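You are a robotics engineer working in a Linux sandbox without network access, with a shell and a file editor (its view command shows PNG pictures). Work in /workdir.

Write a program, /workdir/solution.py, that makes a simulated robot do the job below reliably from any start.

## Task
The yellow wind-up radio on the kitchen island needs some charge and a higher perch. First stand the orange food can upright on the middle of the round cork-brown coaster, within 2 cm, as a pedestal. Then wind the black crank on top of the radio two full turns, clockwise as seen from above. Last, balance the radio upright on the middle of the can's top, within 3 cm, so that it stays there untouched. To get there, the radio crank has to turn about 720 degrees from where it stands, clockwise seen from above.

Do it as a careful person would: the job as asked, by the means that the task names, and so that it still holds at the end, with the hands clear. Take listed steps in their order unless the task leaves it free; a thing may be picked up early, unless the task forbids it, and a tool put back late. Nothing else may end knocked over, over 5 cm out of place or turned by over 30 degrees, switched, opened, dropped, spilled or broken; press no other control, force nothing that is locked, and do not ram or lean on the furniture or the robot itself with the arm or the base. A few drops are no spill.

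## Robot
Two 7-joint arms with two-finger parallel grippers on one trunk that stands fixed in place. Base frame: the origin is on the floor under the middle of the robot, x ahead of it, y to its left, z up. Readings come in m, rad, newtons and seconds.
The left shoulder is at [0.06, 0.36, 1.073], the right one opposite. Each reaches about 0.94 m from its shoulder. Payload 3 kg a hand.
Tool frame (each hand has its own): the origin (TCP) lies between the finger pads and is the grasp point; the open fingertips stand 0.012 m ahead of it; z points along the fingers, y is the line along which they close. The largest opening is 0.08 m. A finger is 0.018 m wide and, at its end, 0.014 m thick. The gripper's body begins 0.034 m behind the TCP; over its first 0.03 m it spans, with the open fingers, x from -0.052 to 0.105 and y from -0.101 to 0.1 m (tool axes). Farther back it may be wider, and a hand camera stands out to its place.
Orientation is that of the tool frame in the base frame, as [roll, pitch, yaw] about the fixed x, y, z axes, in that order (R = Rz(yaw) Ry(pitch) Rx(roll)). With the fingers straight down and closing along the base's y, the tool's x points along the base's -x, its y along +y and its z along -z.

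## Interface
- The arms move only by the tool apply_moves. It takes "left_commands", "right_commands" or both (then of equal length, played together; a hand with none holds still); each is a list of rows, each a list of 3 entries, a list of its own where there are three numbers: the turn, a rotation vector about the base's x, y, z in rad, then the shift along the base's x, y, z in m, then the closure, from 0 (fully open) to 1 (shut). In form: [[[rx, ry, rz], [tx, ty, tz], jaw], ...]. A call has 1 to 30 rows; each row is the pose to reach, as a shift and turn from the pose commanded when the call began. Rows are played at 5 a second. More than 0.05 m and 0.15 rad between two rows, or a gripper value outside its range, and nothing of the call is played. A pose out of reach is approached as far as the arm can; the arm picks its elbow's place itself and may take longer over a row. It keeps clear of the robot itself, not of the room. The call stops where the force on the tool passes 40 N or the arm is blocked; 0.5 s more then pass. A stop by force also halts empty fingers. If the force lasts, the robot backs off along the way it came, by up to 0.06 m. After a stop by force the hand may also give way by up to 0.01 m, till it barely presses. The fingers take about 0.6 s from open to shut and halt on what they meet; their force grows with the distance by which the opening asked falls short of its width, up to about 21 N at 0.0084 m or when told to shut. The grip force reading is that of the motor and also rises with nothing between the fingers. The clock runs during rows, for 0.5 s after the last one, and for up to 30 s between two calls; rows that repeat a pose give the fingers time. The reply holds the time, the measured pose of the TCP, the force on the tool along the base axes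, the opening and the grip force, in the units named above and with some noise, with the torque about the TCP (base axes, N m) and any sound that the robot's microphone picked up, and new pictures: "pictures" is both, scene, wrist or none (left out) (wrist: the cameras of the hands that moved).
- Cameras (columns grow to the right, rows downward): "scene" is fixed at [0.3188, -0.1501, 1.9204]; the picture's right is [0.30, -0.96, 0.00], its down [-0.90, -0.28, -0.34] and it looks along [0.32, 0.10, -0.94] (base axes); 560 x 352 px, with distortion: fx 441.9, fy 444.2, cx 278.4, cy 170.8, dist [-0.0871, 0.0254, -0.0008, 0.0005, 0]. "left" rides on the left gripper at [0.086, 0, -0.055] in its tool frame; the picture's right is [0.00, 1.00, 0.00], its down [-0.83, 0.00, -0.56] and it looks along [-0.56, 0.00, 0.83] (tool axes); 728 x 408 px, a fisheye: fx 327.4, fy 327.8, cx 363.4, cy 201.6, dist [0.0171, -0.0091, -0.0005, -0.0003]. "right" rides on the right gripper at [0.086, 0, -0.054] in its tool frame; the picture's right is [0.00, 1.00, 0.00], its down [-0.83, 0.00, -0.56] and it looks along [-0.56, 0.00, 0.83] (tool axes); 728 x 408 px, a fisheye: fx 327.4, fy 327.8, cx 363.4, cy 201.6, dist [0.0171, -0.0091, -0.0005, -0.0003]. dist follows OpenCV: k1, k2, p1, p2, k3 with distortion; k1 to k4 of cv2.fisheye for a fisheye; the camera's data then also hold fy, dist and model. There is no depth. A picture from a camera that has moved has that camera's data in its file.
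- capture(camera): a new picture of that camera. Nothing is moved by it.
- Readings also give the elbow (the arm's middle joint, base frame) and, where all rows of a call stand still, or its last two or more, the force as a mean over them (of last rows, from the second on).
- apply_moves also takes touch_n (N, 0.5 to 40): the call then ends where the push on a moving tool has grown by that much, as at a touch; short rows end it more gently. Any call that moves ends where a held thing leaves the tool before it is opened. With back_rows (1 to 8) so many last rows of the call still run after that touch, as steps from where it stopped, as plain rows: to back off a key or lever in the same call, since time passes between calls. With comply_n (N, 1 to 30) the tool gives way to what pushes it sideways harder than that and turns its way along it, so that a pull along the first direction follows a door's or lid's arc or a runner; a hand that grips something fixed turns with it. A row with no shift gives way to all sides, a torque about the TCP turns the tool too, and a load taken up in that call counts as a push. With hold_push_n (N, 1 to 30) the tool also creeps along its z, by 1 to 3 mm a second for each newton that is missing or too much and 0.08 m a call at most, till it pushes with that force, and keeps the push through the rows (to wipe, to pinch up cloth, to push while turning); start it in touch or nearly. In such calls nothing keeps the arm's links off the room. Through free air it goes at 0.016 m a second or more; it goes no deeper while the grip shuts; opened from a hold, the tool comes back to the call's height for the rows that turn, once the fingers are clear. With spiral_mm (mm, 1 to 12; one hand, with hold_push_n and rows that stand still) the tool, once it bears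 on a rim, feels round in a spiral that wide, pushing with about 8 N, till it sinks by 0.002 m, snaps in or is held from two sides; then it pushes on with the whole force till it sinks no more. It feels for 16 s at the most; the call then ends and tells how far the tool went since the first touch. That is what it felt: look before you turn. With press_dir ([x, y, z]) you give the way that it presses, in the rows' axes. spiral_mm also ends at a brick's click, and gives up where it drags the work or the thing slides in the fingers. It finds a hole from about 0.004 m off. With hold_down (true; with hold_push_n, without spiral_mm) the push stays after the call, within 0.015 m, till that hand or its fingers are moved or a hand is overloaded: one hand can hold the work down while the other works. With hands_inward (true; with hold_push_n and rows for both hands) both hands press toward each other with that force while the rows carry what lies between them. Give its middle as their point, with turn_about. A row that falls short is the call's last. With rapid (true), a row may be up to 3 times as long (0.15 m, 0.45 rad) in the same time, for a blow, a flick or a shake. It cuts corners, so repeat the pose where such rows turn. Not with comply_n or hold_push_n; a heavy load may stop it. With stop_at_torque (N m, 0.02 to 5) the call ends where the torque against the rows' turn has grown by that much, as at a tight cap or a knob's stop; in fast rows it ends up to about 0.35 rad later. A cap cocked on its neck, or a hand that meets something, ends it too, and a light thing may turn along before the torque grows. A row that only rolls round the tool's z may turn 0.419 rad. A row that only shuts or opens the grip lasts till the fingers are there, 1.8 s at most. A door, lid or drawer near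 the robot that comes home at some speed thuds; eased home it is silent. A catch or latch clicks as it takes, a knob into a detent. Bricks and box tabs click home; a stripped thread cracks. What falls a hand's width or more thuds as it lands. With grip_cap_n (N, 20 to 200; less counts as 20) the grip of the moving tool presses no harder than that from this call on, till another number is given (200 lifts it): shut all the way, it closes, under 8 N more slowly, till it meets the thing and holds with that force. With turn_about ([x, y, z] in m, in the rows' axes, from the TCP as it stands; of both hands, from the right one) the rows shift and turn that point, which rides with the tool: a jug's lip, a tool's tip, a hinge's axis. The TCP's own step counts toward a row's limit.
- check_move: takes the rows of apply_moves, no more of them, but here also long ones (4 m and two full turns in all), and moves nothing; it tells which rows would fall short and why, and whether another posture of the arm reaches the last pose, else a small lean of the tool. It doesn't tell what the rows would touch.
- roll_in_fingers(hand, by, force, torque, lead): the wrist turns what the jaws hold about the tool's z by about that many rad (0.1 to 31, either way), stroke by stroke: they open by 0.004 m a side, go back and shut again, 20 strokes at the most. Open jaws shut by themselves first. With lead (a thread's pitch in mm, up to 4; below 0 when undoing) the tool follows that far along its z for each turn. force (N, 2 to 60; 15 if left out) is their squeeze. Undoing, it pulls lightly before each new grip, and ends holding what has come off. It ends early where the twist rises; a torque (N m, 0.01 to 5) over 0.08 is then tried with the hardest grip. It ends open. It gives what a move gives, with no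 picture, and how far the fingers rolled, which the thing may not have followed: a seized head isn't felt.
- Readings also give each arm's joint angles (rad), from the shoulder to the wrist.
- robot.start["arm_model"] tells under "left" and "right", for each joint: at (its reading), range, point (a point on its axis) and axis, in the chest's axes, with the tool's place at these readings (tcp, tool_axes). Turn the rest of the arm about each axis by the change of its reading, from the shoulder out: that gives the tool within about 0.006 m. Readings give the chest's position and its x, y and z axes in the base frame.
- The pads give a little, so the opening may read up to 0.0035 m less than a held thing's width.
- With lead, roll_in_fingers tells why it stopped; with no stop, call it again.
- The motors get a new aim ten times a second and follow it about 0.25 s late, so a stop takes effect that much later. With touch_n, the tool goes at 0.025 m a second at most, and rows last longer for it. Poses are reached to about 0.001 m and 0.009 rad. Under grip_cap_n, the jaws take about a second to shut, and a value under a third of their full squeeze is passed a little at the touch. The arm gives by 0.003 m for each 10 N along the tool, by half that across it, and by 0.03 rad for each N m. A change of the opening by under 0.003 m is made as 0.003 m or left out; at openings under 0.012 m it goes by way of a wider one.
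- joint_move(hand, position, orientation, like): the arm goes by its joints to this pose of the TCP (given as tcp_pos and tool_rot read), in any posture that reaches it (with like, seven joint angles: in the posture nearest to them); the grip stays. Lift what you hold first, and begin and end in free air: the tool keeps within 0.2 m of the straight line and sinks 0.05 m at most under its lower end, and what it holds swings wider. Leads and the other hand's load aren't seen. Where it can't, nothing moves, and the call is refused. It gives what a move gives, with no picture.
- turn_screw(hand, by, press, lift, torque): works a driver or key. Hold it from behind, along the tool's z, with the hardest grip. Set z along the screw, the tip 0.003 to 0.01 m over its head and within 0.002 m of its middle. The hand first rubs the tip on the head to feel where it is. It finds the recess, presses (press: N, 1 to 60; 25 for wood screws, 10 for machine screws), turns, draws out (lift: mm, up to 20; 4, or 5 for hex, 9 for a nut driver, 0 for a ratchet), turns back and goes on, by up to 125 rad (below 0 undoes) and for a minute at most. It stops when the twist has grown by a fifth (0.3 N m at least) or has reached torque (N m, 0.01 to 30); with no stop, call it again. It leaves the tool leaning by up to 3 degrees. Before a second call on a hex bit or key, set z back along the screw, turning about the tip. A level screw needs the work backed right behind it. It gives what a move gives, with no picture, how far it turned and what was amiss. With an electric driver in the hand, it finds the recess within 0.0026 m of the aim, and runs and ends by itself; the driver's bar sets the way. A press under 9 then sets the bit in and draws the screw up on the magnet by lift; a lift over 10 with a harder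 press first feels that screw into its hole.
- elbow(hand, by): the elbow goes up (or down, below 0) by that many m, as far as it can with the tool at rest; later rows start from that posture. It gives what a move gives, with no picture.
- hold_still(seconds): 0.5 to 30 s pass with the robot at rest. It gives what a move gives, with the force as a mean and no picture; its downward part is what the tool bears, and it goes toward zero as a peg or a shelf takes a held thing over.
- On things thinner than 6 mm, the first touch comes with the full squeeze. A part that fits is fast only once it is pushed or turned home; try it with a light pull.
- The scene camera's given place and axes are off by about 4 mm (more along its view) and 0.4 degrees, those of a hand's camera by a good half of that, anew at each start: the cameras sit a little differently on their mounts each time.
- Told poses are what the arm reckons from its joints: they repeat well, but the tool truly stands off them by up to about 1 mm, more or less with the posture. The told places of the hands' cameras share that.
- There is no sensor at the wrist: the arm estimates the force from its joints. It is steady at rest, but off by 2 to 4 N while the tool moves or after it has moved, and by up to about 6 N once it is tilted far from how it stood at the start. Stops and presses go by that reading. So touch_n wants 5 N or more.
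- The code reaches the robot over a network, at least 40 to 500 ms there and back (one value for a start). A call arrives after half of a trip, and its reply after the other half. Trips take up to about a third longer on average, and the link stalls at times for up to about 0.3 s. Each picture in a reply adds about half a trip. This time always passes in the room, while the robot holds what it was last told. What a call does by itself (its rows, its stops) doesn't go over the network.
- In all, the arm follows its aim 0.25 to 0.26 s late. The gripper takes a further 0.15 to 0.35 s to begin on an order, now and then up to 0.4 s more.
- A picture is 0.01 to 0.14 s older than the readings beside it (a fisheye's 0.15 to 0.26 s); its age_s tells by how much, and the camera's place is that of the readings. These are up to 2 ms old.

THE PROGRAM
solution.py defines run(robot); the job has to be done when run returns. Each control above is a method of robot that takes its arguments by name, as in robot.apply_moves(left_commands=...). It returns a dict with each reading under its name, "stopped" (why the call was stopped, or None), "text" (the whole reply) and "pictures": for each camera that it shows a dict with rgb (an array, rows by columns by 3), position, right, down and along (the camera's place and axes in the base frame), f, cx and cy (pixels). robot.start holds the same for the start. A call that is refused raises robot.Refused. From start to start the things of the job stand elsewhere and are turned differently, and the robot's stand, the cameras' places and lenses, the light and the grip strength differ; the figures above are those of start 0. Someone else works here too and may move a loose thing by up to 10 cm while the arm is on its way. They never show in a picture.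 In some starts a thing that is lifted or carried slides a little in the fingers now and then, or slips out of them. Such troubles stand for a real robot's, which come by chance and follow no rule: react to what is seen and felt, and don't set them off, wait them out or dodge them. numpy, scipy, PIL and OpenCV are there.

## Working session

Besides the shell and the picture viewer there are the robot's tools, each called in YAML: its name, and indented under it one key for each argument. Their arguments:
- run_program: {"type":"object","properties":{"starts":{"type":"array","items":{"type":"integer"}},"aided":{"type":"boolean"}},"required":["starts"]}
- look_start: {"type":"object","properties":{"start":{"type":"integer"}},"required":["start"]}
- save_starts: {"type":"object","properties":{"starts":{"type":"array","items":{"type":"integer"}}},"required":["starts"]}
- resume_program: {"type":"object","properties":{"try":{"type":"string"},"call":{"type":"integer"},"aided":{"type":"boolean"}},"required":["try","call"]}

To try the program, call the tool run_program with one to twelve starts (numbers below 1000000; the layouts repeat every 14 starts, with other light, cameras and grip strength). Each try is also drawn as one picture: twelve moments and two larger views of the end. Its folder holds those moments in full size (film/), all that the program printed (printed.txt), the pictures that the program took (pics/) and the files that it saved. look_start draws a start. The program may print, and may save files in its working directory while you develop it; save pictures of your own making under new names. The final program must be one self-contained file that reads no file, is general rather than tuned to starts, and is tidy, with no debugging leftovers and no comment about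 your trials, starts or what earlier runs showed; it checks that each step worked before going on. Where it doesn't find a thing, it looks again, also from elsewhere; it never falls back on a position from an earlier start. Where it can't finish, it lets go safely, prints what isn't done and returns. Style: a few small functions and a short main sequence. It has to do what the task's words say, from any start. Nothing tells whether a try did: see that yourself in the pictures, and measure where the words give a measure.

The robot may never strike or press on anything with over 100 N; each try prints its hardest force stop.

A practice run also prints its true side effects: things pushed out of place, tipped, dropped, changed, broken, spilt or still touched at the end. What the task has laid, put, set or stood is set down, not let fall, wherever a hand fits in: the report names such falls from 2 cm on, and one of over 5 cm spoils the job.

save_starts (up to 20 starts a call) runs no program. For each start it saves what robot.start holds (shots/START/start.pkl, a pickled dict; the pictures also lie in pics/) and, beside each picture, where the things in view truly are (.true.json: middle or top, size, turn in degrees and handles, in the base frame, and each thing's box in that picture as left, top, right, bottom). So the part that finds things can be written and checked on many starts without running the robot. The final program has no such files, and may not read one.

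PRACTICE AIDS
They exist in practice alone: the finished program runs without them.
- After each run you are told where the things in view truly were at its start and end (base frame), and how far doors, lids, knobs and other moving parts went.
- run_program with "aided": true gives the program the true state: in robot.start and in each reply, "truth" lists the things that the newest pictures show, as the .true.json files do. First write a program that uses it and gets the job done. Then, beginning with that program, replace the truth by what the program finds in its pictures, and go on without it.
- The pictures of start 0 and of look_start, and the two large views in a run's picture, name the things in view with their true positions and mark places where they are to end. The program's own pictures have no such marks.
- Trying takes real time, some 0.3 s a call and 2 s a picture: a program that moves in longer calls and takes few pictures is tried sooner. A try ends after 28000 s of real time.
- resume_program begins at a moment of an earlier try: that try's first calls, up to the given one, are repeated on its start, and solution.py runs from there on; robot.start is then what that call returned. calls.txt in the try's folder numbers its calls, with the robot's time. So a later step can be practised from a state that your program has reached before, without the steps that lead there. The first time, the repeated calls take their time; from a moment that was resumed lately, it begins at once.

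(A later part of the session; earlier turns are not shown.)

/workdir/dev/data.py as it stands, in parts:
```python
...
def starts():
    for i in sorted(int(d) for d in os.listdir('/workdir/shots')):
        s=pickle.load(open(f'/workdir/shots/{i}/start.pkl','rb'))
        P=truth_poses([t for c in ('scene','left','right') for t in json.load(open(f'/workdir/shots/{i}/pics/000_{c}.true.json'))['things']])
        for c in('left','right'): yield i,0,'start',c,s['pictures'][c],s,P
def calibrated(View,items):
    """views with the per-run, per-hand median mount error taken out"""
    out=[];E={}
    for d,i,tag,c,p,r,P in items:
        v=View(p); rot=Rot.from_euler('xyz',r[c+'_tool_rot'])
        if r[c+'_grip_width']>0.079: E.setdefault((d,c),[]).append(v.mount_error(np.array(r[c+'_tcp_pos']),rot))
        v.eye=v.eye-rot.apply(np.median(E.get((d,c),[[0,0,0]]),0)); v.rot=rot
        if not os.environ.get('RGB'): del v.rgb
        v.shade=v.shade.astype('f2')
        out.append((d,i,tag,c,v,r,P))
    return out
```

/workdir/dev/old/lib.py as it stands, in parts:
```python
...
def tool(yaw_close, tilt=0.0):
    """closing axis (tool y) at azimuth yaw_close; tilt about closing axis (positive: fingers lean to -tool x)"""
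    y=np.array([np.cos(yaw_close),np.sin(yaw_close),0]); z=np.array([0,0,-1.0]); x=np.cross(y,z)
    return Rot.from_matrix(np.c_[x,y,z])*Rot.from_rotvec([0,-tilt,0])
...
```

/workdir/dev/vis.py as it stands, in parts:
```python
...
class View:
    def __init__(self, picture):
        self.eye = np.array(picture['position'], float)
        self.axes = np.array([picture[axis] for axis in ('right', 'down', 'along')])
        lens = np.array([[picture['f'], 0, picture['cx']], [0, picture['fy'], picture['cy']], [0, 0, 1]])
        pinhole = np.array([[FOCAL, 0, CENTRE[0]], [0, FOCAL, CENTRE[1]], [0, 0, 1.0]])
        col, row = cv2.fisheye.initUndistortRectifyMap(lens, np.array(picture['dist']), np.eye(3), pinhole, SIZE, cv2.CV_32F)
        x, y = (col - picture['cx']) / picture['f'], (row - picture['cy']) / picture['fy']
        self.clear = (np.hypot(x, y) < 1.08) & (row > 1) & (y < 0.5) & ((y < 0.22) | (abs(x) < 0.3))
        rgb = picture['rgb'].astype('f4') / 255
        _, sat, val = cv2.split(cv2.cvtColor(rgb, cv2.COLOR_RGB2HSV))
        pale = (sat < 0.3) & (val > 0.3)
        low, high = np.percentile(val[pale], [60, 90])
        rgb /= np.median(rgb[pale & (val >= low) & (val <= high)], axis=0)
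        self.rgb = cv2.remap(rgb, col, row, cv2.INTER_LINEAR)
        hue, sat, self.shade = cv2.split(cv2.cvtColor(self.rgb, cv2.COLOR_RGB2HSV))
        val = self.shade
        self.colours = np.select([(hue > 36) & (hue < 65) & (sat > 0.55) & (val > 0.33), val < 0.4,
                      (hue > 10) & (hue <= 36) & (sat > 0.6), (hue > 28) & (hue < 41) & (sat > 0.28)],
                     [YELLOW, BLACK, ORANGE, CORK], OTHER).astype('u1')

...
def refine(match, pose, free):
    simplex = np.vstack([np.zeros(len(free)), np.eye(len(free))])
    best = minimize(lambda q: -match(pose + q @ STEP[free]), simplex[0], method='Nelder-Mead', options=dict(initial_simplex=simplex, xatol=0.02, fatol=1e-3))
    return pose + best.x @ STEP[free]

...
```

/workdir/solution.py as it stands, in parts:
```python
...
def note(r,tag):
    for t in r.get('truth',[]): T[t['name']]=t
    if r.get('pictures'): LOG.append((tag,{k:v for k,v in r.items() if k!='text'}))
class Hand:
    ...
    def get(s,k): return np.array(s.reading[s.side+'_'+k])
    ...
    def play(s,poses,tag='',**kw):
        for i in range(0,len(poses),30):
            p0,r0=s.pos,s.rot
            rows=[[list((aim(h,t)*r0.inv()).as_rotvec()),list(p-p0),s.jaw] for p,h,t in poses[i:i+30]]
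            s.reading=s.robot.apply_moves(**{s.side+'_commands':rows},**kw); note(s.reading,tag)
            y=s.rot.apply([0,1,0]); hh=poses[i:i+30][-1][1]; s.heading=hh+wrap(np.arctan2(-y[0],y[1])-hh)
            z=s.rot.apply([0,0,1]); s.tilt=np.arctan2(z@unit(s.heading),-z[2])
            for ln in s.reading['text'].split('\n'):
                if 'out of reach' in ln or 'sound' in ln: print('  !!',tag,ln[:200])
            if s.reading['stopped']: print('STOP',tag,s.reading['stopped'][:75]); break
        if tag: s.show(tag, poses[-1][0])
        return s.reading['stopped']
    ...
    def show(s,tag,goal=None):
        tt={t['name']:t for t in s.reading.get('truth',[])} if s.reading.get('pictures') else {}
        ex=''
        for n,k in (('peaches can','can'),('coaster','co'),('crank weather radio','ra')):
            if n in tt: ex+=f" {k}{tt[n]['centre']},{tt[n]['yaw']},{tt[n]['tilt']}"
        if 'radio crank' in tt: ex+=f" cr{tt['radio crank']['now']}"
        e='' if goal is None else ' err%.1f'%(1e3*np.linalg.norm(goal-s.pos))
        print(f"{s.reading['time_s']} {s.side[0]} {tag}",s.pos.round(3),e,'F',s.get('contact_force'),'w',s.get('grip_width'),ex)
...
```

```bash
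cd /workdir/dev; cat > main.py <<'E'
"""Stands the can on the coaster, winds the radio's crank two turns and balances the radio on the can.

Things are found by matching drawings of their shapes to the hand cameras' pictures. What was last
seen decides which step comes next, so a thing that slips or gets moved is simply seen to again.
"""
from collections import namedtuple
from itertools import product

import cv2
import numpy as np
from scipy.optimize import minimize
from scipy.spatial.transform import Rotation

TABLE = 0.91
COASTER_HEIGHT, CAN_HEIGHT = 0.006, 0.11
PERCH = TABLE + COASTER_HEIGHT + CAN_HEIGHT
CAN_WIDTH, RADIO_WIDTH, KNOB_WIDTH, OPEN = 0.073, 0.07, 0.0175, 0.08
CRANK_ARM = 0.048
KNOB_HOLD, BODY_HOLD = 0.126, 0.078    # heights of the two grips above the radio's foot
WINDING, WINDING_SLACK, STROKE = np.radians([725, 6, 250])
REACH = 0.70                           # shoulder to wrist, short of the straight arm
APPROACH = 0.08
TILTS = np.radians(np.arange(0, 51, 5))
HANDOVER = np.array([0.6, 0.0])        # both hands reach here
PARK = np.array([0.42, 0.41, 1.27, -0.7, 0.2, 0])
LOOKOUTS = [PARK, np.array([0.45, 0.1, 1.3, 0, 0.1, 0]), np.array([0.65, 0.3, 1.28, -1.3, 0.3, 0])]

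# A thing's pose is [x, y, z of its foot, yaw, pitch, crank turned clockwise].
# A hand's pose is [x, y, z, heading, tilt of the fingers toward the heading, sideways lean].
X, Y, Z, YAW, PITCH, CRANK = range(6)
HEADING = YAW


class Setback(Exception):
    """A step went wrong, and has to be begun again."""


class Hopeless(Exception):
    """The job cannot go on."""


# ---------------------------------------------------------------- geometry

def wrap(angle, period=2 * np.pi):
    return (angle + period / 2) % period - period / 2


def unit(angle):
    return np.array([np.cos(angle), np.sin(angle)])


def gap(a, b):
    return np.linalg.norm(a[:2] - b[:2])


def tool_pose(place, height, heading, tilt=0.0):
    return np.array([place[X], place[Y], height, heading, tilt, 0.0])


def attitude(pose):
    return Rotation.from_euler('ZYX', pose[3:] * [1, -1, 1]) * Rotation.from_euler('y', np.pi)


def backed(pose, back=APPROACH, aside=0.0):
    """The hand's pose drawn back along the fingers, and shifted to the camera's side."""
    return pose + np.r_[attitude(pose).apply([aside, 0, -back]), 0, 0, 0]


def corner(start, end):
    """A waypoint that keeps a move on the near side of the island, where it is free."""
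    return np.array([min(start[X], end[X]), max(start, end, key=lambda place: place[X])[Y]])


# ---------------------------------------------------------------- seeing

def box(xs, ys, zs):
    return np.array(list(product(xs, ys, zs)))


def drum(radius, zs, x=0.0):
    return np.array([[*(radius * unit(a) + [x, 0]), z] for a in np.arange(32) * np.pi / 16 for z in zs])


def rounded_box(xs, half_width, low, high):
    return np.vstack([box(xs, (b - half_width, half_width - b), (low + a, high - a))
                      for a, b in ((0, 0.008), (0.0024, 0.0024), (0.008, 0))])


OTHER, ORANGE, CORK, YELLOW, BLACK = range(5)
LABEL, LID, DISC = drum(0.036, (0.04, 0.1)), drum(0.0365, (0.1, 0.107)), drum(0.05, (0, COASTER_HEIGHT))
CASE = rounded_box((-0.079, 0.079), 0.032, 0.006, 0.087)
CAPS = [rounded_box((0.079 * end, 0.0875 * end), 0.036, 0, 0.085) for end in (-1, 1)]
HANDLE = [drum(0.007, (0.087, 0.098)), box((0, 0.052), (-0.007, 0.007), (0.098, 0.103)),
          drum(0.008, (0.103, 0.13), CRANK_ARM)]

Kind = namedtuple('Kind', 'colours colour_height solidity foot free least_match')
KINDS = {'can': Kind([ORANGE], 0.07, 0.4, TABLE + COASTER_HEIGHT / 2, [X, Y], 0.33),
         'coaster': Kind([CORK], COASTER_HEIGHT, 1.0, TABLE, [X, Y], 0.4),
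         'radio': Kind([YELLOW, BLACK], 0.08, 1.0, TABLE, [X, Y, YAW, CRANK], 0.35)}
NUDGES = np.diag([0.006, 0.006, 0.006, 0.08, 0.06, 0.12])
FOCAL, CENTRE, SIZE = 330, np.array([630, 330]), np.array([1260, 560])


def shape(name, pose, eye):
    """A thing's convex parts with their colours, from the back to the front as the eye sees them."""
    turn = Rotation.from_euler('ZY', pose[[YAW, PITCH]]).as_matrix()
    parts = [(ORANGE, LABEL), (OTHER, LID)] if name == 'can' else [(CORK, DISC)]
    if name == 'radio':
        lengthwise = (eye - pose[:3]) @ turn[:, 0]
        parts = [(BLACK, cap) for cap in (CAPS if lengthwise > 0 else CAPS[::-1])]
        parts.insert(1 if abs(lengthwise) > CASE[:, X].max() else 2, (YELLOW, CASE))
        wound = Rotation.from_euler('z', -pose[CRANK]).as_matrix()
        parts += [(BLACK, part @ wound.T) for part in HANDLE]
    return [(colour, part @ turn.T + pose[:3]) for colour, part in parts]


def white_balanced(rgb):
    """The picture scaled so that the pale counter top comes out white."""
    rgb = rgb.astype('f4') / 255
    _, sat, val = cv2.split(cv2.cvtColor(rgb, cv2.COLOR_RGB2HSV))
    pale = sat <= max(0.3, np.percentile(sat, 20))
    low, high = np.percentile(val[pale & (val >= min(0.3, val[pale].max()))], [60, 90])
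    return rgb / np.median(rgb[pale & (val >= low) & (val <= high)], axis=0)


def agreement(drawn, seen, solidity):
    """The overlap of two masks; with a low solidity, gaps in the colour count for less."""
    both = np.sum(drawn & seen)
    return both / (both + solidity * np.sum(drawn & ~seen) + np.sum(seen & ~drawn) / solidity + 1)


class View:
    """A hand camera's picture, straightened and sorted by colour."""

    def __init__(self, picture):
        self.eye = np.array(picture['position'], float)
        self.axes = np.array([picture[axis] for axis in ('right', 'down', 'along')])
        lens = np.array([[picture['f'], 0, picture['cx']], [0, picture['fy'], picture['cy']], [0, 0, 1]])
        pinhole = np.array([[FOCAL, 0, CENTRE[0]], [0, FOCAL, CENTRE[1]], [0, 0, 1.0]])
        col, row = cv2.fisheye.initUndistortRectifyMap(lens, np.array(picture['dist']), np.eye(3), pinhole,
                                                       SIZE, cv2.CV_32F)
        x, y = (col - picture['cx']) / picture['f'], (row - picture['cy']) / picture['fy']
        fingers = (y > 0.5) | ((y > 0.22) & (abs(x) > 0.3))
        self.clear = (np.hypot(x, y) < 1.08) & (row > 1) & ~fingers
        rgb = cv2.remap(white_balanced(picture['rgb']), col, row, cv2.INTER_LINEAR)
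        hue, sat, self.shade = cv2.split(cv2.cvtColor(rgb, cv2.COLOR_RGB2HSV))
        self.colours = np.select([(hue > 36) & (hue < 65) & (sat > 0.55) & (self.shade > 0.33),
                                  self.shade < 0.4,
                                  (hue > 10) & (hue <= 36) & (sat > 0.6),
                                  (hue > 28) & (hue < 41) & (sat > 0.28)], [YELLOW, BLACK, ORANGE, CORK], OTHER)

    def project(self, points):
        local = (points - self.eye) @ self.axes.T
        return FOCAL * local[..., :2] / np.maximum(local[..., 2:], 0.01) + CENTRE

    def sample(self, image, grid):
        return cv2.remap(image.astype('f4'), self.project(grid).astype('f4'), None, cv2.INTER_LINEAR)

    def draw(self, parts, size, origin=0, stride=1):
        image = np.zeros(size, 'u1')
        for colour, part in parts:
            pixels = np.rint((self.project(part) - origin) / stride * 16).astype('i4')
            cv2.fillConvexPoly(image, cv2.convexHull(pixels), colour, shift=4)
        return image

    def leave_out(self, name, pose):
        """Disregards what a known thing hides."""
        body = [(1, drum(0.039, (0, CAN_HEIGHT)) + pose[:3])] if name == 'can' else shape(name, pose, self.eye)
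        self.clear &= self.draw(body, self.clear.shape) == 0

    def matcher(self, name, pose, size, margin, colours):
        """A function that rates poses near this one, in a window of about size by size pixels."""
        points = np.vstack([part for _, part in shape(name, pose, self.eye)])
        pixels = self.project(points[:, None] + margin * np.vstack([self.axes[:2], -self.axes[:2]]))
        low, high = np.clip([pixels.min((0, 1)), pixels.max((0, 1))], 0, SIZE - 1).astype(int)
        stride = int(np.sqrt(np.prod(high - low)) / size) + 1
        window = np.s_[low[1]:high[1] + 1:stride, low[0]:high[0] + 1:stride]
        clear = self.clear[window]
        seen = self.colours[window][clear]

        def match(trial):
            drawn = self.draw(shape(name, trial, self.eye), clear.shape, low, stride)[clear]
            return np.mean([agreement(drawn == c, seen == c, KINDS[name].solidity) for c in colours])
        return match

    def mount_error(self, tool):
        """How far the camera sits off its told place (tool axes), from where the open fingertips show."""
        along, across = np.arange(-0.02, 0.018, 0.0002), np.linspace(-0.07, 0.07, 701)
        grid = np.stack(np.meshgrid(along, across, 0.012), -1)[:, :, 0]
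        shade = np.clip(self.sample(self.shade, tool[:3] + grid @ attitude(tool).as_matrix().T), 0.3, 0.5)
        mirrored = cv2.matchTemplate(shade[:270], shade[::-1][50:220].copy(), cv2.TM_CCOEFF_NORMED)
        tips = cv2.GaussianBlur(shade[(abs(across) > 0.045) & (abs(across) < 0.052)], (9, 9), 0).mean(0)
        return np.array([0.7 * (along[np.diff(tips).argmax()] - 0.008), 0.0001 * (mirrored.argmax() - 50), 0])


def search(view, name, foot):
    """The rough pose on the island that suits the thing's main colour best, or None."""
    kind = KINDS[name]
    grid = np.stack(np.meshgrid(np.arange(0.52, 1.0, 0.015), np.arange(-0.4, 0.5, 0.015), foot), -1)[:, :, 0]
    share = cv2.blur(((view.colours == kind.colours[0]) & view.clear).astype('f4'), (31, 31))
    spots = grid[view.sample(share, grid + [0, 0, kind.colour_height]) > (0.1 if name == 'radio' else 0.02)]
    yaws = np.arange(6) * np.pi / 6 if YAW in kind.free else [0]
    poses = [np.array([*spot, yaw, 0, 0]) for spot in spots for yaw in yaws]
    return max(poses, key=lambda pose: view.matcher(name, pose, 40, 0.03, kind.colours[:1])(pose), default=None)


def fit(view, name, pose, free):
    """Refines the free entries of a pose; gives the match and the pose."""
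    simplex = np.vstack([np.zeros(len(free)), np.eye(len(free))])
    for size, margin in ((100, 0.04), (260, 0.02), (260, 0.02)):
        match = view.matcher(name, pose, size, margin, KINDS[name].colours)
        if CRANK in free:
            pose = max((pose + k * NUDGES[CRANK] for k in range(-26, 27)), key=match)
        best = minimize(lambda q: -match(pose + q @ NUDGES[free]), simplex[0], method='Nelder-Mead',
                        options=dict(initial_simplex=simplex, xatol=0.02, fatol=1e-3))
        pose = pose + best.x @ NUDGES[free]
    return match(pose), pose


def centred_on_lid(view, can):
    """The can's pose corrected by the rim of its lid, which the printing on the label does not disturb."""
    shifts = box(*[np.arange(-0.016, 0.0161, 0.0005)] * 2, [0])
    inner, outer = (view.sample(view.shade, can[:3] + shifts[:, None] + drum(radius, [LID[:, Z].max()]))
                    for radius in (0.035, 0.039))
    return can + np.r_[shifts[np.tanh((outer - inner) / 0.15).mean(1).argmax()], 0, 0, 0]


def locate(view, name, feet):
    """The thing's pose, standing at one of these heights, or None if it does not show."""
    rough = [search(view, name, foot) for foot in feet]
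    fits = [fit(view, name, pose, KINDS[name].free) for pose in rough if pose is not None]
    match, pose = max(fits, key=lambda found: found[0], default=(0, None))
    return pose if match > KINDS[name].least_match else None


# ---------------------------------------------------------------- moving

class Hand:
    def __init__(self, robot, side):
        self.robot, self.side, self.reading = robot, side, robot.start
        self.sign = 1 if side == 'left' else -1
        self.shoulder = np.array([0.06, 0.36 * self.sign, 1.073])
        self.jaw = 0.0
        self.held_width = None
        self.lifted_from = None
        self.mount_errors = []

    @property
    def pose(self):
        place, turn = (np.array(self.reading[self.side + key]) for key in ('_tcp_pos', '_tool_rot'))
        upright = Rotation.from_euler('xyz', turn) * Rotation.from_euler('y', np.pi)
        heading, pitch, lean = upright.as_euler('ZYX')
        middle = self.wrist_middle(place)
        return np.r_[place, middle + wrap(heading - middle), -pitch, lean]

    @property
    def holding(self):
        return self.held_width is not None and abs(self.reading[self.side + '_grip_width'] - self.held_width) < 0.004

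    def bearing(self, place):
        return np.arctan2(place[Y] - self.shoulder[Y], place[X] - self.shoulder[X])

    def wrist_middle(self, place):
        """The heading at which the wrist can turn equally far both ways."""
        return self.bearing(place) - 0.8 * self.sign

    def stretch(self, pose):
        """The distance from the shoulder to the wrist that a pose needs."""
        fingers = np.r_[np.sin(pose[PITCH]) * unit(pose[HEADING]), -np.cos(pose[PITCH])]
        span = pose[:3] - 0.2065 * fingers - self.shoulder
        along = span @ fingers
        return np.hypot(along, np.linalg.norm(span - along * fingers) - 0.088)

    def tilt_for(self, height, *places):
        """The least outward tilt with which the hand reaches all these places."""
        def need(tilt):
            return max(REACH, *(self.stretch(tool_pose(p, height, self.bearing(p), tilt)) for p in places))
        return min(TILTS, key=need)

    def play(self, poses, **options):
        """Goes through the poses, and tells whether the last was reached."""
        for first in range(0, len(poses), 30):
            part, here = poses[first:first + 30], self.pose
            rows = [[(attitude(pose) * attitude(here).inv()).as_rotvec().tolist(),
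                     (pose - here)[:3].tolist(), self.jaw] for pose in part]
            self.reading = self.robot.apply_moves(**{self.side + '_commands': rows}, **options)
            miss = self.pose - part[-1]
            if self.reading['stopped'] or np.linalg.norm(miss[:3]) > 0.008 or np.linalg.norm(miss[3:]) > 0.04:
                return False
        return True

    def move(self, goal, step=0.03, **options):
        way = goal - self.pose
        rows = int(max(np.linalg.norm(way[:3]) / step, np.abs(way[3:]).sum() / 0.1)) + 1
        return self.play(np.linspace(self.pose, goal, rows + 1)[1:], **options)

    def go(self, goal, step=0.03):
        """A move that has to arrive, with whatever is held still in the fingers."""
        arrived = self.move(goal, step)
        if self.held_width and not self.holding:
            raise Setback(f'the {self.side} hand lost its hold')
        if not arrived:
            raise Setback(f'the {self.side} hand did not get through')

    def park(self, place=PARK):
        self.move(place * [1, self.sign, 1, self.sign, 1, 1], 0.04)

    def look(self):
        self.play([self.pose], pictures='wrist')
        view, pose = View(self.reading['pictures'][self.side]), self.pose
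        if self.jaw == 0 and pose[Z] > PERCH + 0.04:
            self.mount_errors.append(view.mount_error(pose))
        if self.mount_errors:
            view.eye -= attitude(pose).apply(np.median(self.mount_errors, axis=0))
        return view

    def grip(self, width):
        """Squeezes a thing of this width; should it slip out, the fingers stop short of anything else."""
        self.jaw, self.held_width = min(1.0, 1 - (width - 0.02) / OPEN), width
        self.play([self.pose] * 2)
        if not self.holding:
            raise Setback(f'the {self.side} hand missed its grip')

    def set_down(self, lowest):
        """Lowers the held thing till two touches in a row agree, and tells whether it now rests."""
        for _ in range(5):
            before = self.pose
            if self.move(np.r_[before[:2], lowest, before[3:]], 0.004, touch_n=7) or not self.holding:
                return False
            if before[Z] - self.pose[Z] < 0.002:
                return True
        return False

    def release(self):
        self.jaw, self.held_width, self.lifted_from = 0.0, None, None
        self.play([self.pose] * 2)
        self.move(backed(self.pose), 0.015)

    def let_go(self):
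        """Gets clear after a setback; a lifted thing is first put back where it came from."""
        if self.holding and self.lifted_from is not None:
            self.move(np.r_[self.lifted_from[:2], self.pose[Z], self.lifted_from[3:]], 0.015)
            self.set_down(self.lifted_from[Z] - 0.015)
        if self.jaw > 0 or self.pose[Z] < PERCH + 0.05:
            self.release()


class Job:
    """The two hands, of which one works while the other waits aside, and what they last saw."""

    def __init__(self, robot):
        self.active, self.idle = self.hands = Hand(robot, 'right'), Hand(robot, 'left')
        self.things = {}
        self.crank_goal = None

    @property
    def perched(self):
        return self.things['radio'][Z] > PERCH - 0.01

    def use(self, hand):
        if hand is not self.active:
            self.active.park()
            self.active, self.idle = hand, self.active

    def spot(self, view, name):
        """Notes where a thing shows in a view, and gives its whole pose there, or None."""
        known = self.things.get(name, np.array([0, 0, KINDS[name].foot, 0, 0, 0]))
        if name == 'coaster' and 'can' in self.things:
            view.leave_out('can', self.things['can'])
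        pose = locate(view, name, {KINDS[name].foot, known[Z]})
        if pose is not None:
            pose = centred_on_lid(view, pose) if name == 'can' else pose
            self.things[name] = np.r_[pose[:3], known[3:]]
        return pose

    def find(self, *names):
        """Looks for things from where the hands are, and then from other places."""
        for hand, place in [(self.active, None), (self.idle, None), *product(self.hands, LOOKOUTS)]:
            if place is not None:
                self.use(hand)
                hand.park(place)
            view = hand.look()
            names = [name for name in names if self.spot(view, name) is None]
            if not names:
                return
        raise Hopeless(f'no upright {" or ".join(names)} is to be seen')

    def inspect(self, hand, name, heading=None):
        """Takes a close look at a thing, and tells whether it was where it had been seen."""
        self.use(hand)
        known = self.things[name]
        heading = hand.bearing(known) if heading is None else heading
        places = [backed(tool_pose(known, known[Z] + 0.11, heading, tilt), 0.1, 0.02) for tilt in TILTS]
        hand.move(min(places, key=lambda pose: max(hand.stretch(pose), REACH)))
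        view = hand.look()
        seen = self.spot(view, name)
        if seen is None:
            self.find(name)
        if name == 'can' and (seen is None or self.spot(view, 'coaster') is None):
            self.find('coaster')
        if seen is None or np.linalg.norm((seen - known)[:3]) > 0.015 or hand is not self.active:
            return False
        if name == 'radio':
            self.count_turns(seen)
        return True

    def count_turns(self, seen):
        """Takes over the radio's seen angles, with the whole and half turns that are known already."""
        radio = self.things['radio']
        radio[YAW] += wrap(seen[YAW] - radio[YAW], np.pi)
        radio[CRANK] += wrap(radio[YAW] - seen[YAW] + seen[CRANK] - radio[CRANK])
        if self.crank_goal is None:
            self.crank_goal = radio[CRANK] + WINDING

    def take(self, hand, name, grasp, width):
        """Feels its way down to a grasp, and shuts the fingers if the thing is still there."""
        hand.go(backed(grasp))
        hand.move(grasp, 0.005, touch_n=10)
        if np.linalg.norm((hand.pose - grasp)[:3]) > 0.008:
            raise Setback(f'the fingers did not get around the {name}')
        match, seen = fit(hand.look(), name, self.things[name], [X, Y])
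        if match < 0.3 or gap(seen, self.things[name]) > 0.02:
            raise Setback(f'the {name} is no longer between the fingers')
        hand.grip(width)

    def lift(self, hand, name, height):
        """Lifts the held thing's foot to a height, and checks that it came along."""
        hand.lifted_from, thing = hand.pose, self.things[name]
        rise = np.array([0, 0, height - thing[Z], 0, 0, 0])
        hand.go(hand.pose + rise, 0.012)
        _, seen = fit(hand.look(), name, thing + rise, [Z, PITCH] if name == 'radio' else [Z])
        if seen[Z] - 0.09 * abs(seen[PITCH]) < height - 0.018 or not hand.holding:
            raise Setback(f'the {name} slid in the fingers')


# ---------------------------------------------------------------- planning

Lift = namedtuple('Lift', 'hand heading tilt final_heading')


def carry_plan(job):
    """The hand that takes the can and where to: the coaster, or first to where the other hand reaches."""
    can, coaster = job.things['can'], job.things['coaster']

    def easiest(*places):
        return min(job.hands, key=lambda hand: max(gap(place, hand.shoulder) for place in places))

    def tilt(*places):
        return easiest(*places).tilt_for(PERCH, *places)
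    if tilt(can, coaster) > max(0.5, tilt(can), tilt(coaster)):
        return easiest(can), HANDOVER
    return easiest(can, coaster), coaster


def lift_plans(job):
    """For each hand, the grip across the radio and the turn with which it best reaches the can's top."""
    radio, plans = job.things['radio'], []
    knob = radio[YAW] - (radio[CRANK] if job.crank_goal is None else job.crank_goal)
    for hand in job.hands:
        sideways = -hand.sign * np.pi / 2
        heading = sideways + wrap(radio[YAW] - sideways, np.pi)
        # The knob has room under the camera's side of the hand; under the other side only at a tilt.
        tilts = (0.21, 0.32, 0.43) if np.cos(knob - heading) > 0 else (0.0,)
        finals = np.linspace(sideways, hand.bearing(job.things['can']), 4)
        options = [Lift(hand, heading, tilt, final) for tilt in tilts for final in finals]
        plans.append(min(options, key=lambda plan: perch_stretch(job, plan)))
    least = min(perch_stretch(job, plan) for plan in plans)
    return [plan for plan in plans if perch_stretch(job, plan) == least]


def perch_stretch(job, plan):
    pose = tool_pose(job.things['can'], PERCH + BODY_HOLD, plan.final_heading, plan.tilt)
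    return max(REACH + 0.01, plan.hand.stretch(backed(pose)), plan.hand.stretch(pose + [0, 0, 0.03, 0, 0, 0]))


def lift_stretch(plan, place):
    return plan.hand.stretch(tool_pose(place, PERCH + BODY_HOLD + 0.03, plan.heading, plan.tilt))


def wind_stretch(hand, place):
    knob = place[:2] + CRANK_ARM * unit(hand.bearing(place))
    return hand.stretch(tool_pose(knob, TABLE + KNOB_HOLD + APPROACH, 0))


def drag_way(radio, place):
    return [radio[:2], np.array([place[X], min(radio[Y], place[Y])]), place]


def workplace(job):
    """The nearest place clear of the can where the radio can be both wound and lifted."""
    radio, can, plans = job.things['radio'], job.things['can'], lift_plans(job)

    def cost(place):
        start, bend, end = drag_way(radio, place)
        room = np.linalg.norm(np.linspace([start, bend], [bend, end], 10) - can[:2], axis=2).min()
        stretch = max(min(wind_stretch(hand, place) for hand in job.hands),
                      min(lift_stretch(plan, place) for plan in plans))
        excess = [2 * (stretch - REACH), 0.15 - room, 0.165 - gap(place, can)]
        return gap(place, radio) + 20 * np.maximum(excess, 0).sum()
    return min(box(np.arange(0.6, 0.8, 0.01), np.arange(min(radio[Y], -0.14), 0.15, 0.01), [0])[:, :2], key=cost)


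def next_step(job):
    can, coaster, radio = (job.things[name] for name in KINDS)
    if job.perched:
        return perch_radio if gap(radio, can) > 0.022 else None
    if gap(can, coaster) > 0.012:
        return stand_can
    if gap(radio, workplace(job)) > 0.018:
        return draw_radio_near
    if job.crank_goal is None or abs(job.crank_goal - radio[CRANK]) > WINDING_SLACK:
        return wind_crank
    return perch_radio


def confirmed(job, step, hand, name, heading=None):
    """Whether a close look shows the thing where it was, and the step still to be due."""
    return job.inspect(hand, name, heading) and next_step(job) is step


# ---------------------------------------------------------------- the steps

def stand_can(job):
    hand, _ = carry_plan(job)
    if not confirmed(job, stand_can, hand, 'can') or carry_plan(job)[0] is not hand:
        return
    can, goal = job.things['can'], carry_plan(job)[1]
    tilt = hand.tilt_for(PERCH + 0.04, can, goal)
    depth = 0.027 - 0.012 * np.sin(tilt) ** 2 * 2
    job.take(hand, 'can', tool_pose(can, can[Z] + CAN_HEIGHT - depth, hand.bearing(can), tilt), CAN_WIDTH)
    job.lift(hand, 'can', TABLE + 0.038)

    def carry(place):
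        hand.go(tool_pose(place, hand.pose[Z], hand.bearing(place), tilt), 0.015)
        job.things['can'] = np.r_[place[:2], can[2:]]
    carry(corner(can, goal))
    carry(goal)
    for _ in range(0 if goal is HANDOVER else 3):
        view = hand.look()
        view.leave_out('can', job.things['can'] + [0, 0, 0.035, 0, 0, 0])
        if job.spot(view, 'coaster') is None and job.spot(job.idle.look(), 'coaster') is None:
            raise Setback('the coaster is out of sight')
        if gap(job.things['coaster'], hand.pose) < 0.003:
            break
        carry(job.things['coaster'])
    if not hand.set_down(hand.lifted_from[Z] - 0.012):
        raise Setback('the can did not come to rest')
    hand.release()
    job.inspect(hand, 'can')


def take_knob(job, hand, heading, tilted):
    radio = job.things['radio']
    knob, height = radio[:2] + CRANK_ARM * unit(radio[YAW] - radio[CRANK]), radio[Z] + KNOB_HOLD
    tilt = hand.tilt_for(height + 0.04, knob) if tilted else 0.0
    job.take(hand, 'radio', tool_pose(knob, height, heading, tilt), KNOB_WIDTH)


def draw_radio_near(job):
    """Slides the radio by its knob, which a tilted hand reaches from farther away than its case."""
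    hand = min(job.hands, key=lambda hand: gap(hand.shoulder, job.things['radio']))
    if not confirmed(job, draw_radio_near, hand, 'radio'):
        return
    radio = job.things['radio']
    start, *stops = drag_way(radio.copy(), workplace(job))
    take_knob(job, hand, hand.bearing(radio), tilted=True)
    grasp = hand.pose
    for stop in stops:
        hand.go(grasp + np.r_[stop - start, 0, 0, 0, 0], 0.012)
        radio[:2] = stop
    hand.release()


def wind_crank(job):
    """Turns the knob round the hub with the wrist, stroke by stroke, and looks how far it has come."""
    hand = min(job.hands, key=lambda hand: wind_stretch(hand, job.things['radio']))
    heading = hand.wrist_middle(job.things['radio']) + STROKE / 2
    for _ in range(5):
        if not confirmed(job, wind_crank, hand, 'radio', heading):
            return
        radio = job.things['radio']
        by = np.clip(job.crank_goal - radio[CRANK], -0.4, STROKE)
        take_knob(job, hand, heading, tilted=False)
        start = hand.pose
        arm = np.arctan2(*(start - radio)[[Y, X]])
        hand.play([tool_pose(radio[:2] + gap(start, radio) * unit(arm - angle), start[Z], start[HEADING] - angle)
                   for angle in np.linspace(0, by, int(abs(by) / 0.1) + 2)[1:]])
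        radio[CRANK] += start[HEADING] - hand.pose[HEADING]
        hand.release()


def perch_radio(job):
    def best_plan():
        return min(lift_plans(job), key=lambda plan: lift_stretch(plan, job.things['radio']))
    hand = best_plan().hand
    if not (job.perched or confirmed(job, perch_radio, hand, 'can')):
        return
    if not confirmed(job, perch_radio, hand, 'radio', best_plan().heading) or best_plan().hand is not hand:
        return
    plan, radio, can = best_plan(), job.things['radio'], job.things['can']
    offset = -0.005 if plan.tilt else 0.0
    job.take(hand, 'radio', tool_pose(radio[:2] + offset * unit(plan.heading), radio[Z] + BODY_HOLD,
                                      plan.heading, plan.tilt), RADIO_WIDTH)
    job.lift(hand, 'radio', PERCH + 0.028)
    hand.go(tool_pose(can[:2] + offset * unit(plan.final_heading), hand.pose[Z], plan.final_heading, plan.tilt), 0.015)

    placed = np.r_[can[:2], PERCH, radio[YAW] + plan.final_heading - plan.heading, 0, radio[CRANK]]
    view = job.idle.look()
    view.leave_out('radio', placed + [0, 0, 0.028, 0, 0, 0])
    below = locate(view, 'can', [can[Z]])
    if below is not None and gap(below, can) > 0.025:
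        raise Setback('the can is no longer under the radio')
    if not hand.set_down(PERCH + BODY_HOLD - 0.012):
        hand.move(hand.pose + [0, 0, 0.04, 0, 0, 0], 0.012)
        raise Setback('the radio did not come to rest on the can')
    hand.release()
    job.things['radio'] = placed
    hand.park()
    job.find('radio')


UNDONE = {stand_can: 'standing the can on the coaster, winding the crank, putting the radio on the can',
          draw_radio_near: 'winding the crank, putting the radio on the can',
          wind_crank: 'winding the crank, putting the radio on the can',
          perch_radio: 'putting the radio on the can'}


def run(robot):
    job, step = Job(robot), stand_can
    try:
        for hand in job.hands:
            hand.park()
        job.find(*KINDS)
        for _ in range(30):
            step = next_step(job)
            if step is None:
                break
            try:
                step(job)
            except (Setback, robot.Refused) as setback:
                print(f'Trying again: {setback}')
                job.active.let_go()
    except (Hopeless, robot.Refused) as reason:
        print(f'Giving up: {reason}')
        job.active.let_go()
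    job.active.park()
    print(f'Not done: {UNDONE[step]}' if step else 'Done: the wound radio stands on the can on the coaster')
E
cat > wrapper.py <<'E'


# ======== development wrapper ========
import pickle as _pk, sys as _sys, time as _time
np.set_printoptions(precision=3, suppress=True, linewidth=200)
_run, _LOG, _TR, _T, _EST = run, [], [], {}, []
def _tag():
    f, names = _sys._getframe(2), []
    while f and f.f_code.co_name != 'run':
        if f.f_code.co_name not in ('play', 'move', '<listcomp>', 'confirmed'): names.append(f.f_code.co_name)
        f = f.f_back
    return '/'.join(names[::-1])
def _poses(ts):
    T = {t['name']: t for t in ts}; P = {}
    for n, k in (('peaches can', 'can'), ('coaster', 'coaster')):
        if n in T: P[k] = np.array([*T[n]['centre'][:2], T[n]['foot_top_z'][0], 0, np.radians(T[n].get('tilt', 0)), 0])
    if 'radio crank' in T and 'crank weather radio' in T:
        c, r = T['radio crank'], T['crank weather radio']
        P['radio'] = np.array([*c['pivot'][:2], c['pivot'][2] - 0.1, np.radians(r['yaw']), np.radians(r.get('tilt', 0)), np.radians(c['now'])])
    return P
def _show(p): return '[%.3f %.3f %.3f %.0f %.0f %.0f]' % (*p[:3], *np.degrees(p[3:]))
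class _Proxy:
    def __init__(s, robot): s.r, s.start, s.Refused, s.n = robot, robot.start, robot.Refused, 0
    def apply_moves(s, **kw):
        side = 'left' if 'left_commands' in kw else 'right'; tag = _tag()
        r = s.r.apply_moves(**kw); s.n += 1; ex = ''
        if r.get('pictures'):
            _LOG.append((tag, {k: v for k, v in r.items() if k != 'text'})); _T.clear(); _T.update(_poses(r.get('truth', [])))
            ex = f' pic{len(_LOG)-1} ' + ' '.join(k[:2] + _show(v) for k, v in _T.items())
        for ln in r['text'].split('\n'):
            if 'out of reach' in ln or 'sound' in ln: ex += ' !!' + ln[:120]
        if r['stopped']: ex += ' STOP ' + r['stopped'][:70]
        _TR.append(f"{s.n} {r['time_s']} {side[0]} {tag} {np.array(r[side+'_tcp_pos'])} F{np.array(r[side+'_contact_force'])} w{r[side+'_grip_width']}{ex}")
        return r
def _err(name, pose):
    if name not in _T: return ''
    e = pose - _T[name]; k = np.round(e[3] / np.pi); e[3] -= k * np.pi; e[5] = wrap(e[5] - k * np.pi)
    return ' err[%.1f %.1f %.1f %.1f %.1f %.1f]' % (*e[:3] * 1e3, *np.degrees(e[3:]))
_fit, _lid, _print = fit, centred_on_lid, print
def fit(view, name, pose, free):
    m, p = _fit(view, name, pose, free); _TR.append(f'      fit {name} {m:.2f} {_show(p)}{_err(name, p)}'); return m, p
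def centred_on_lid(view, can):
    p = _lid(view, can); _TR.append(f'      lid {_show(p)}{_err("can", p)}'); return p
def print(*a): _print(*a); _TR.append('## ' + ' '.join(map(str, a)))
def run(robot):
    try: _run(_Proxy(robot))
    finally: _pk.dump(_LOG, open('log.pkl', 'wb')); open('trace.txt', 'w').write('\n'.join(_TR) + '\n')
E
cat main.py wrapper.py > ../solution.py
cat > plan.py <<'E'
from main import *; import data, time, sys
np.set_printoptions(precision=3,suppress=True,linewidth=170)
class R: start={}
for i,_,_,c,p,s,P in data.starts():
    if i>=14 or c=='left': continue
    job=Job(R); job.things={k:v.copy() for k,v in P.items()}
    h,g=carry_plan(job); line=f"{i} can{P['can'][:2]} co{P['coaster'][:2]} {h.side} tilt{np.degrees(h.tilt_for(1.066,P['can'],g)):.0f}{' RELAY' if g is HANDOVER else ''}"
    job.things['can'][:2]=P['coaster'][:2]; t=time.time(); w=workplace(job); t=time.time()-t
    pl=min(lift_plans(job),key=lambda p:lift_stretch(p,w)); wi=min(job.hands,key=lambda h:wind_stretch(h,w))
    print(line,f"ra{P['radio'][:2]}->{w} room{gap(w,P['coaster']):.3f} wind {wi.side} lift {pl.hand.side} t{pl.tilt} fin{np.degrees(pl.final_heading):.0f} {perch_stretch(job,pl):.3f} {t:.2f}s")
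E
python plan.py
```

```text
0 can[ 0.592 -0.059] co[0.726 0.085] left tilt0 ra[ 0.77  -0.195]->[ 0.66  -0.115] room0.211 wind right lift left t0.21 fin-90 0.710 0.06s
1 can[0.722 0.134] co[0.567 0.069] left tilt0 ra[ 0.771 -0.184]->[ 0.73  -0.184] room0.301 wind right lift right t0.0 fin90 0.710 0.07s
2 can[ 0.615 -0.154] co[0.608 0.022] right tilt0 ra[ 0.764 -0.235]->[ 0.74  -0.235] room0.289 wind right lift right t0.0 fin90 0.710 0.09s
3 can[ 0.655 -0.134] co[0.758 0.254] left tilt5 ra[ 0.767 -0.223]->[ 0.64  -0.143] room0.414 wind right lift left t0.21 fin-90 0.710 0.06s
4 can[0.686 0.024] co[0.753 0.252] left tilt0 ra[ 0.805 -0.126]->[ 0.69 -0.07] room0.328 wind right lift left t0.21 fin-90 0.710 0.05s
5 can[0.697 0.159] co[0.575 0.196] left tilt0 ra[ 0.887 -0.124]->[ 0.69 -0.07] room0.290 wind right lift left t0.21 fin-90 0.710 0.05s
6 can[0.605 0.049] co[0.579 0.275] left tilt0 ra[ 0.868 -0.089]->[ 0.69 -0.07] room0.362 wind right lift left t0.21 fin-90 0.710 0.05s
7 can[ 0.581 -0.049] co[0.616 0.173] left tilt0 ra[ 0.755 -0.12 ]->[ 0.69 -0.07] room0.254 wind right lift left t0.21 fin-90 0.710 0.05s
8 can[0.617 0.14 ] co[0.708 0.346] left tilt0 ra[ 0.804 -0.131]->[ 0.69 -0.07] room0.416 wind right lift left t0.21 fin-90 0.710 0.05s
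9 can[ 0.706 -0.041] co[0.61  0.099] right tilt0 ra[ 0.881 -0.121]->[ 0.71 -0.12] room0.241 wind right lift right t0.0 fin90 0.710 0.06s
10 can[ 0.693 -0.05 ] co[0.656 0.225] left tilt0 ra[ 0.797 -0.059]->[ 0.69 -0.07] room0.297 wind right lift left t0.21 fin-90 0.710 0.05s
11 can[ 0.747 -0.044] co[0.65  0.133] right tilt5 ra[ 0.861 -0.151]->[ 0.69  -0.071] room0.208 wind right lift left t0.21 fin-90 0.710 0.05s
12 can[0.711 0.095] co[0.543 0.112] left tilt0 ra[ 0.855 -0.189]->[ 0.73  -0.189] room0.354 wind right lift right t0.0 fin90 0.710 0.07s
13 can[ 0.618 -0.063] co[0.546 0.105] right tilt0 ra[ 0.886 -0.173]->[ 0.72  -0.173] room0.328 wind right lift right t0.0 fin90 0.710 0.06s
```

```bash
cd /workdir; cat dev/main.py dev/wrapper.py > solution.py; python -c "import solution" && wc -l dev/main.py
```

```text
647 dev/main.py
```

run_program:
  starts: [0,3]
  aided: true

```text
start 0: the program ran to its end; ended at 153 s after 155 calls; force stops 0; side effects: none; picture: runs/013_start0/film.png
truly, at the start (base frame, m): peaches can middle [0.592, -0.059, 0.965], turned 148.0 degrees; coaster middle [0.726, 0.085, 0.913], turned -170.0 degrees; radio crank middle [0.77, -0.227, 1.021], turned to -0.0 degrees (shut 0.0, open 360.0); crank weather radio middle [0.77, -0.193, 0.958], turned -90.0 degrees; radio band dial middle [0.726, -0.235, 0.94], turned to 0.0 degrees (shut 0.0, open 120.0); radio switch middle [0.726, -0.187, 0.943], turned to -0.0 degrees (shut 0.0, open 30.0)
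truly, at the end (base frame, m): peaches can middle [0.592, -0.059, 0.965], turned 148.0 degrees; coaster middle [0.726, 0.085, 0.913], turned -170.0 degrees; radio crank middle [0.77, -0.227, 1.021], turned to -0.0 degrees (shut 0.0, open 360.0); crank weather radio middle [0.77, -0.193, 0.958], turned -90.0 degrees
truly, parts that move: radio crank turns from 0 (shut) to 360 (open) degrees: -0 at the start, -0 to -0 on the way, -0 at the end; radio band dial turns from 0 (shut) to 120 (open) degrees: 0 at the start, 0 to 0 on the way, 0 at the end; radio switch turns from 0 (shut) to 30 (open) degrees: -0 at the start, -0 to -0 on the way, -0 at the end; island right drawer slides from 0 (shut) to 390 (open) mm: 0 at the start, 0 to 0 on the way, 0 at the end
Not done: standing the can on the coaster, winding the crank, putting the radio on the can

start 3: the program ran to its end; ended at 185 s after 160 calls; force stops 0; side effects: none; picture: runs/013_start3/film.png
truly, at the start (base frame, m): peaches can middle [0.655, -0.134, 0.965], turned 54.0 degrees; coaster middle [0.758, 0.254, 0.913], turned 156.0 degrees; radio crank middle [0.767, -0.255, 1.021], turned to -0.0 degrees (shut 0.0, open 360.0); crank weather radio middle [0.767, -0.221, 0.958], turned -90.0 degrees; white paper bag middle [0.94, 0.24, 0.999]; cereal bowl middle [0.88, 0.05, 0.941], turned 180.0 degrees
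truly, at the end (base frame, m): peaches can middle [0.566, -0.092, 0.965], turned 56.0 degrees; coaster middle [0.758, 0.254, 0.913], turned 156.0 degrees; radio crank middle [0.767, -0.255, 1.021], turned to -0.0 degrees (shut 0.0, open 360.0); crank weather radio middle [0.767, -0.221, 0.958], turned -90.0 degrees
truly, parts that move: radio crank turns from 0 (shut) to 360 (open) degrees: -0 at the start, -0 to -0 on the way, -0 at the end; radio switch turns from 0 (shut) to 30 (open) degrees: -0 at the start, -0 to -0 on the way, -0 at the end; radio band dial turns from 0 (shut) to 120 (open) degrees: 0 at the start, 0 to 0 on the way, 0 at the end; island right drawer slides from 0 (shut) to 390 (open) mm: 0 at the start, 0 to 0 on the way, 0 at the end
Trying again: the can is no longer between the fingers
Not done: standing the can on the coaster, winding the crank, putting the radio on the can
```

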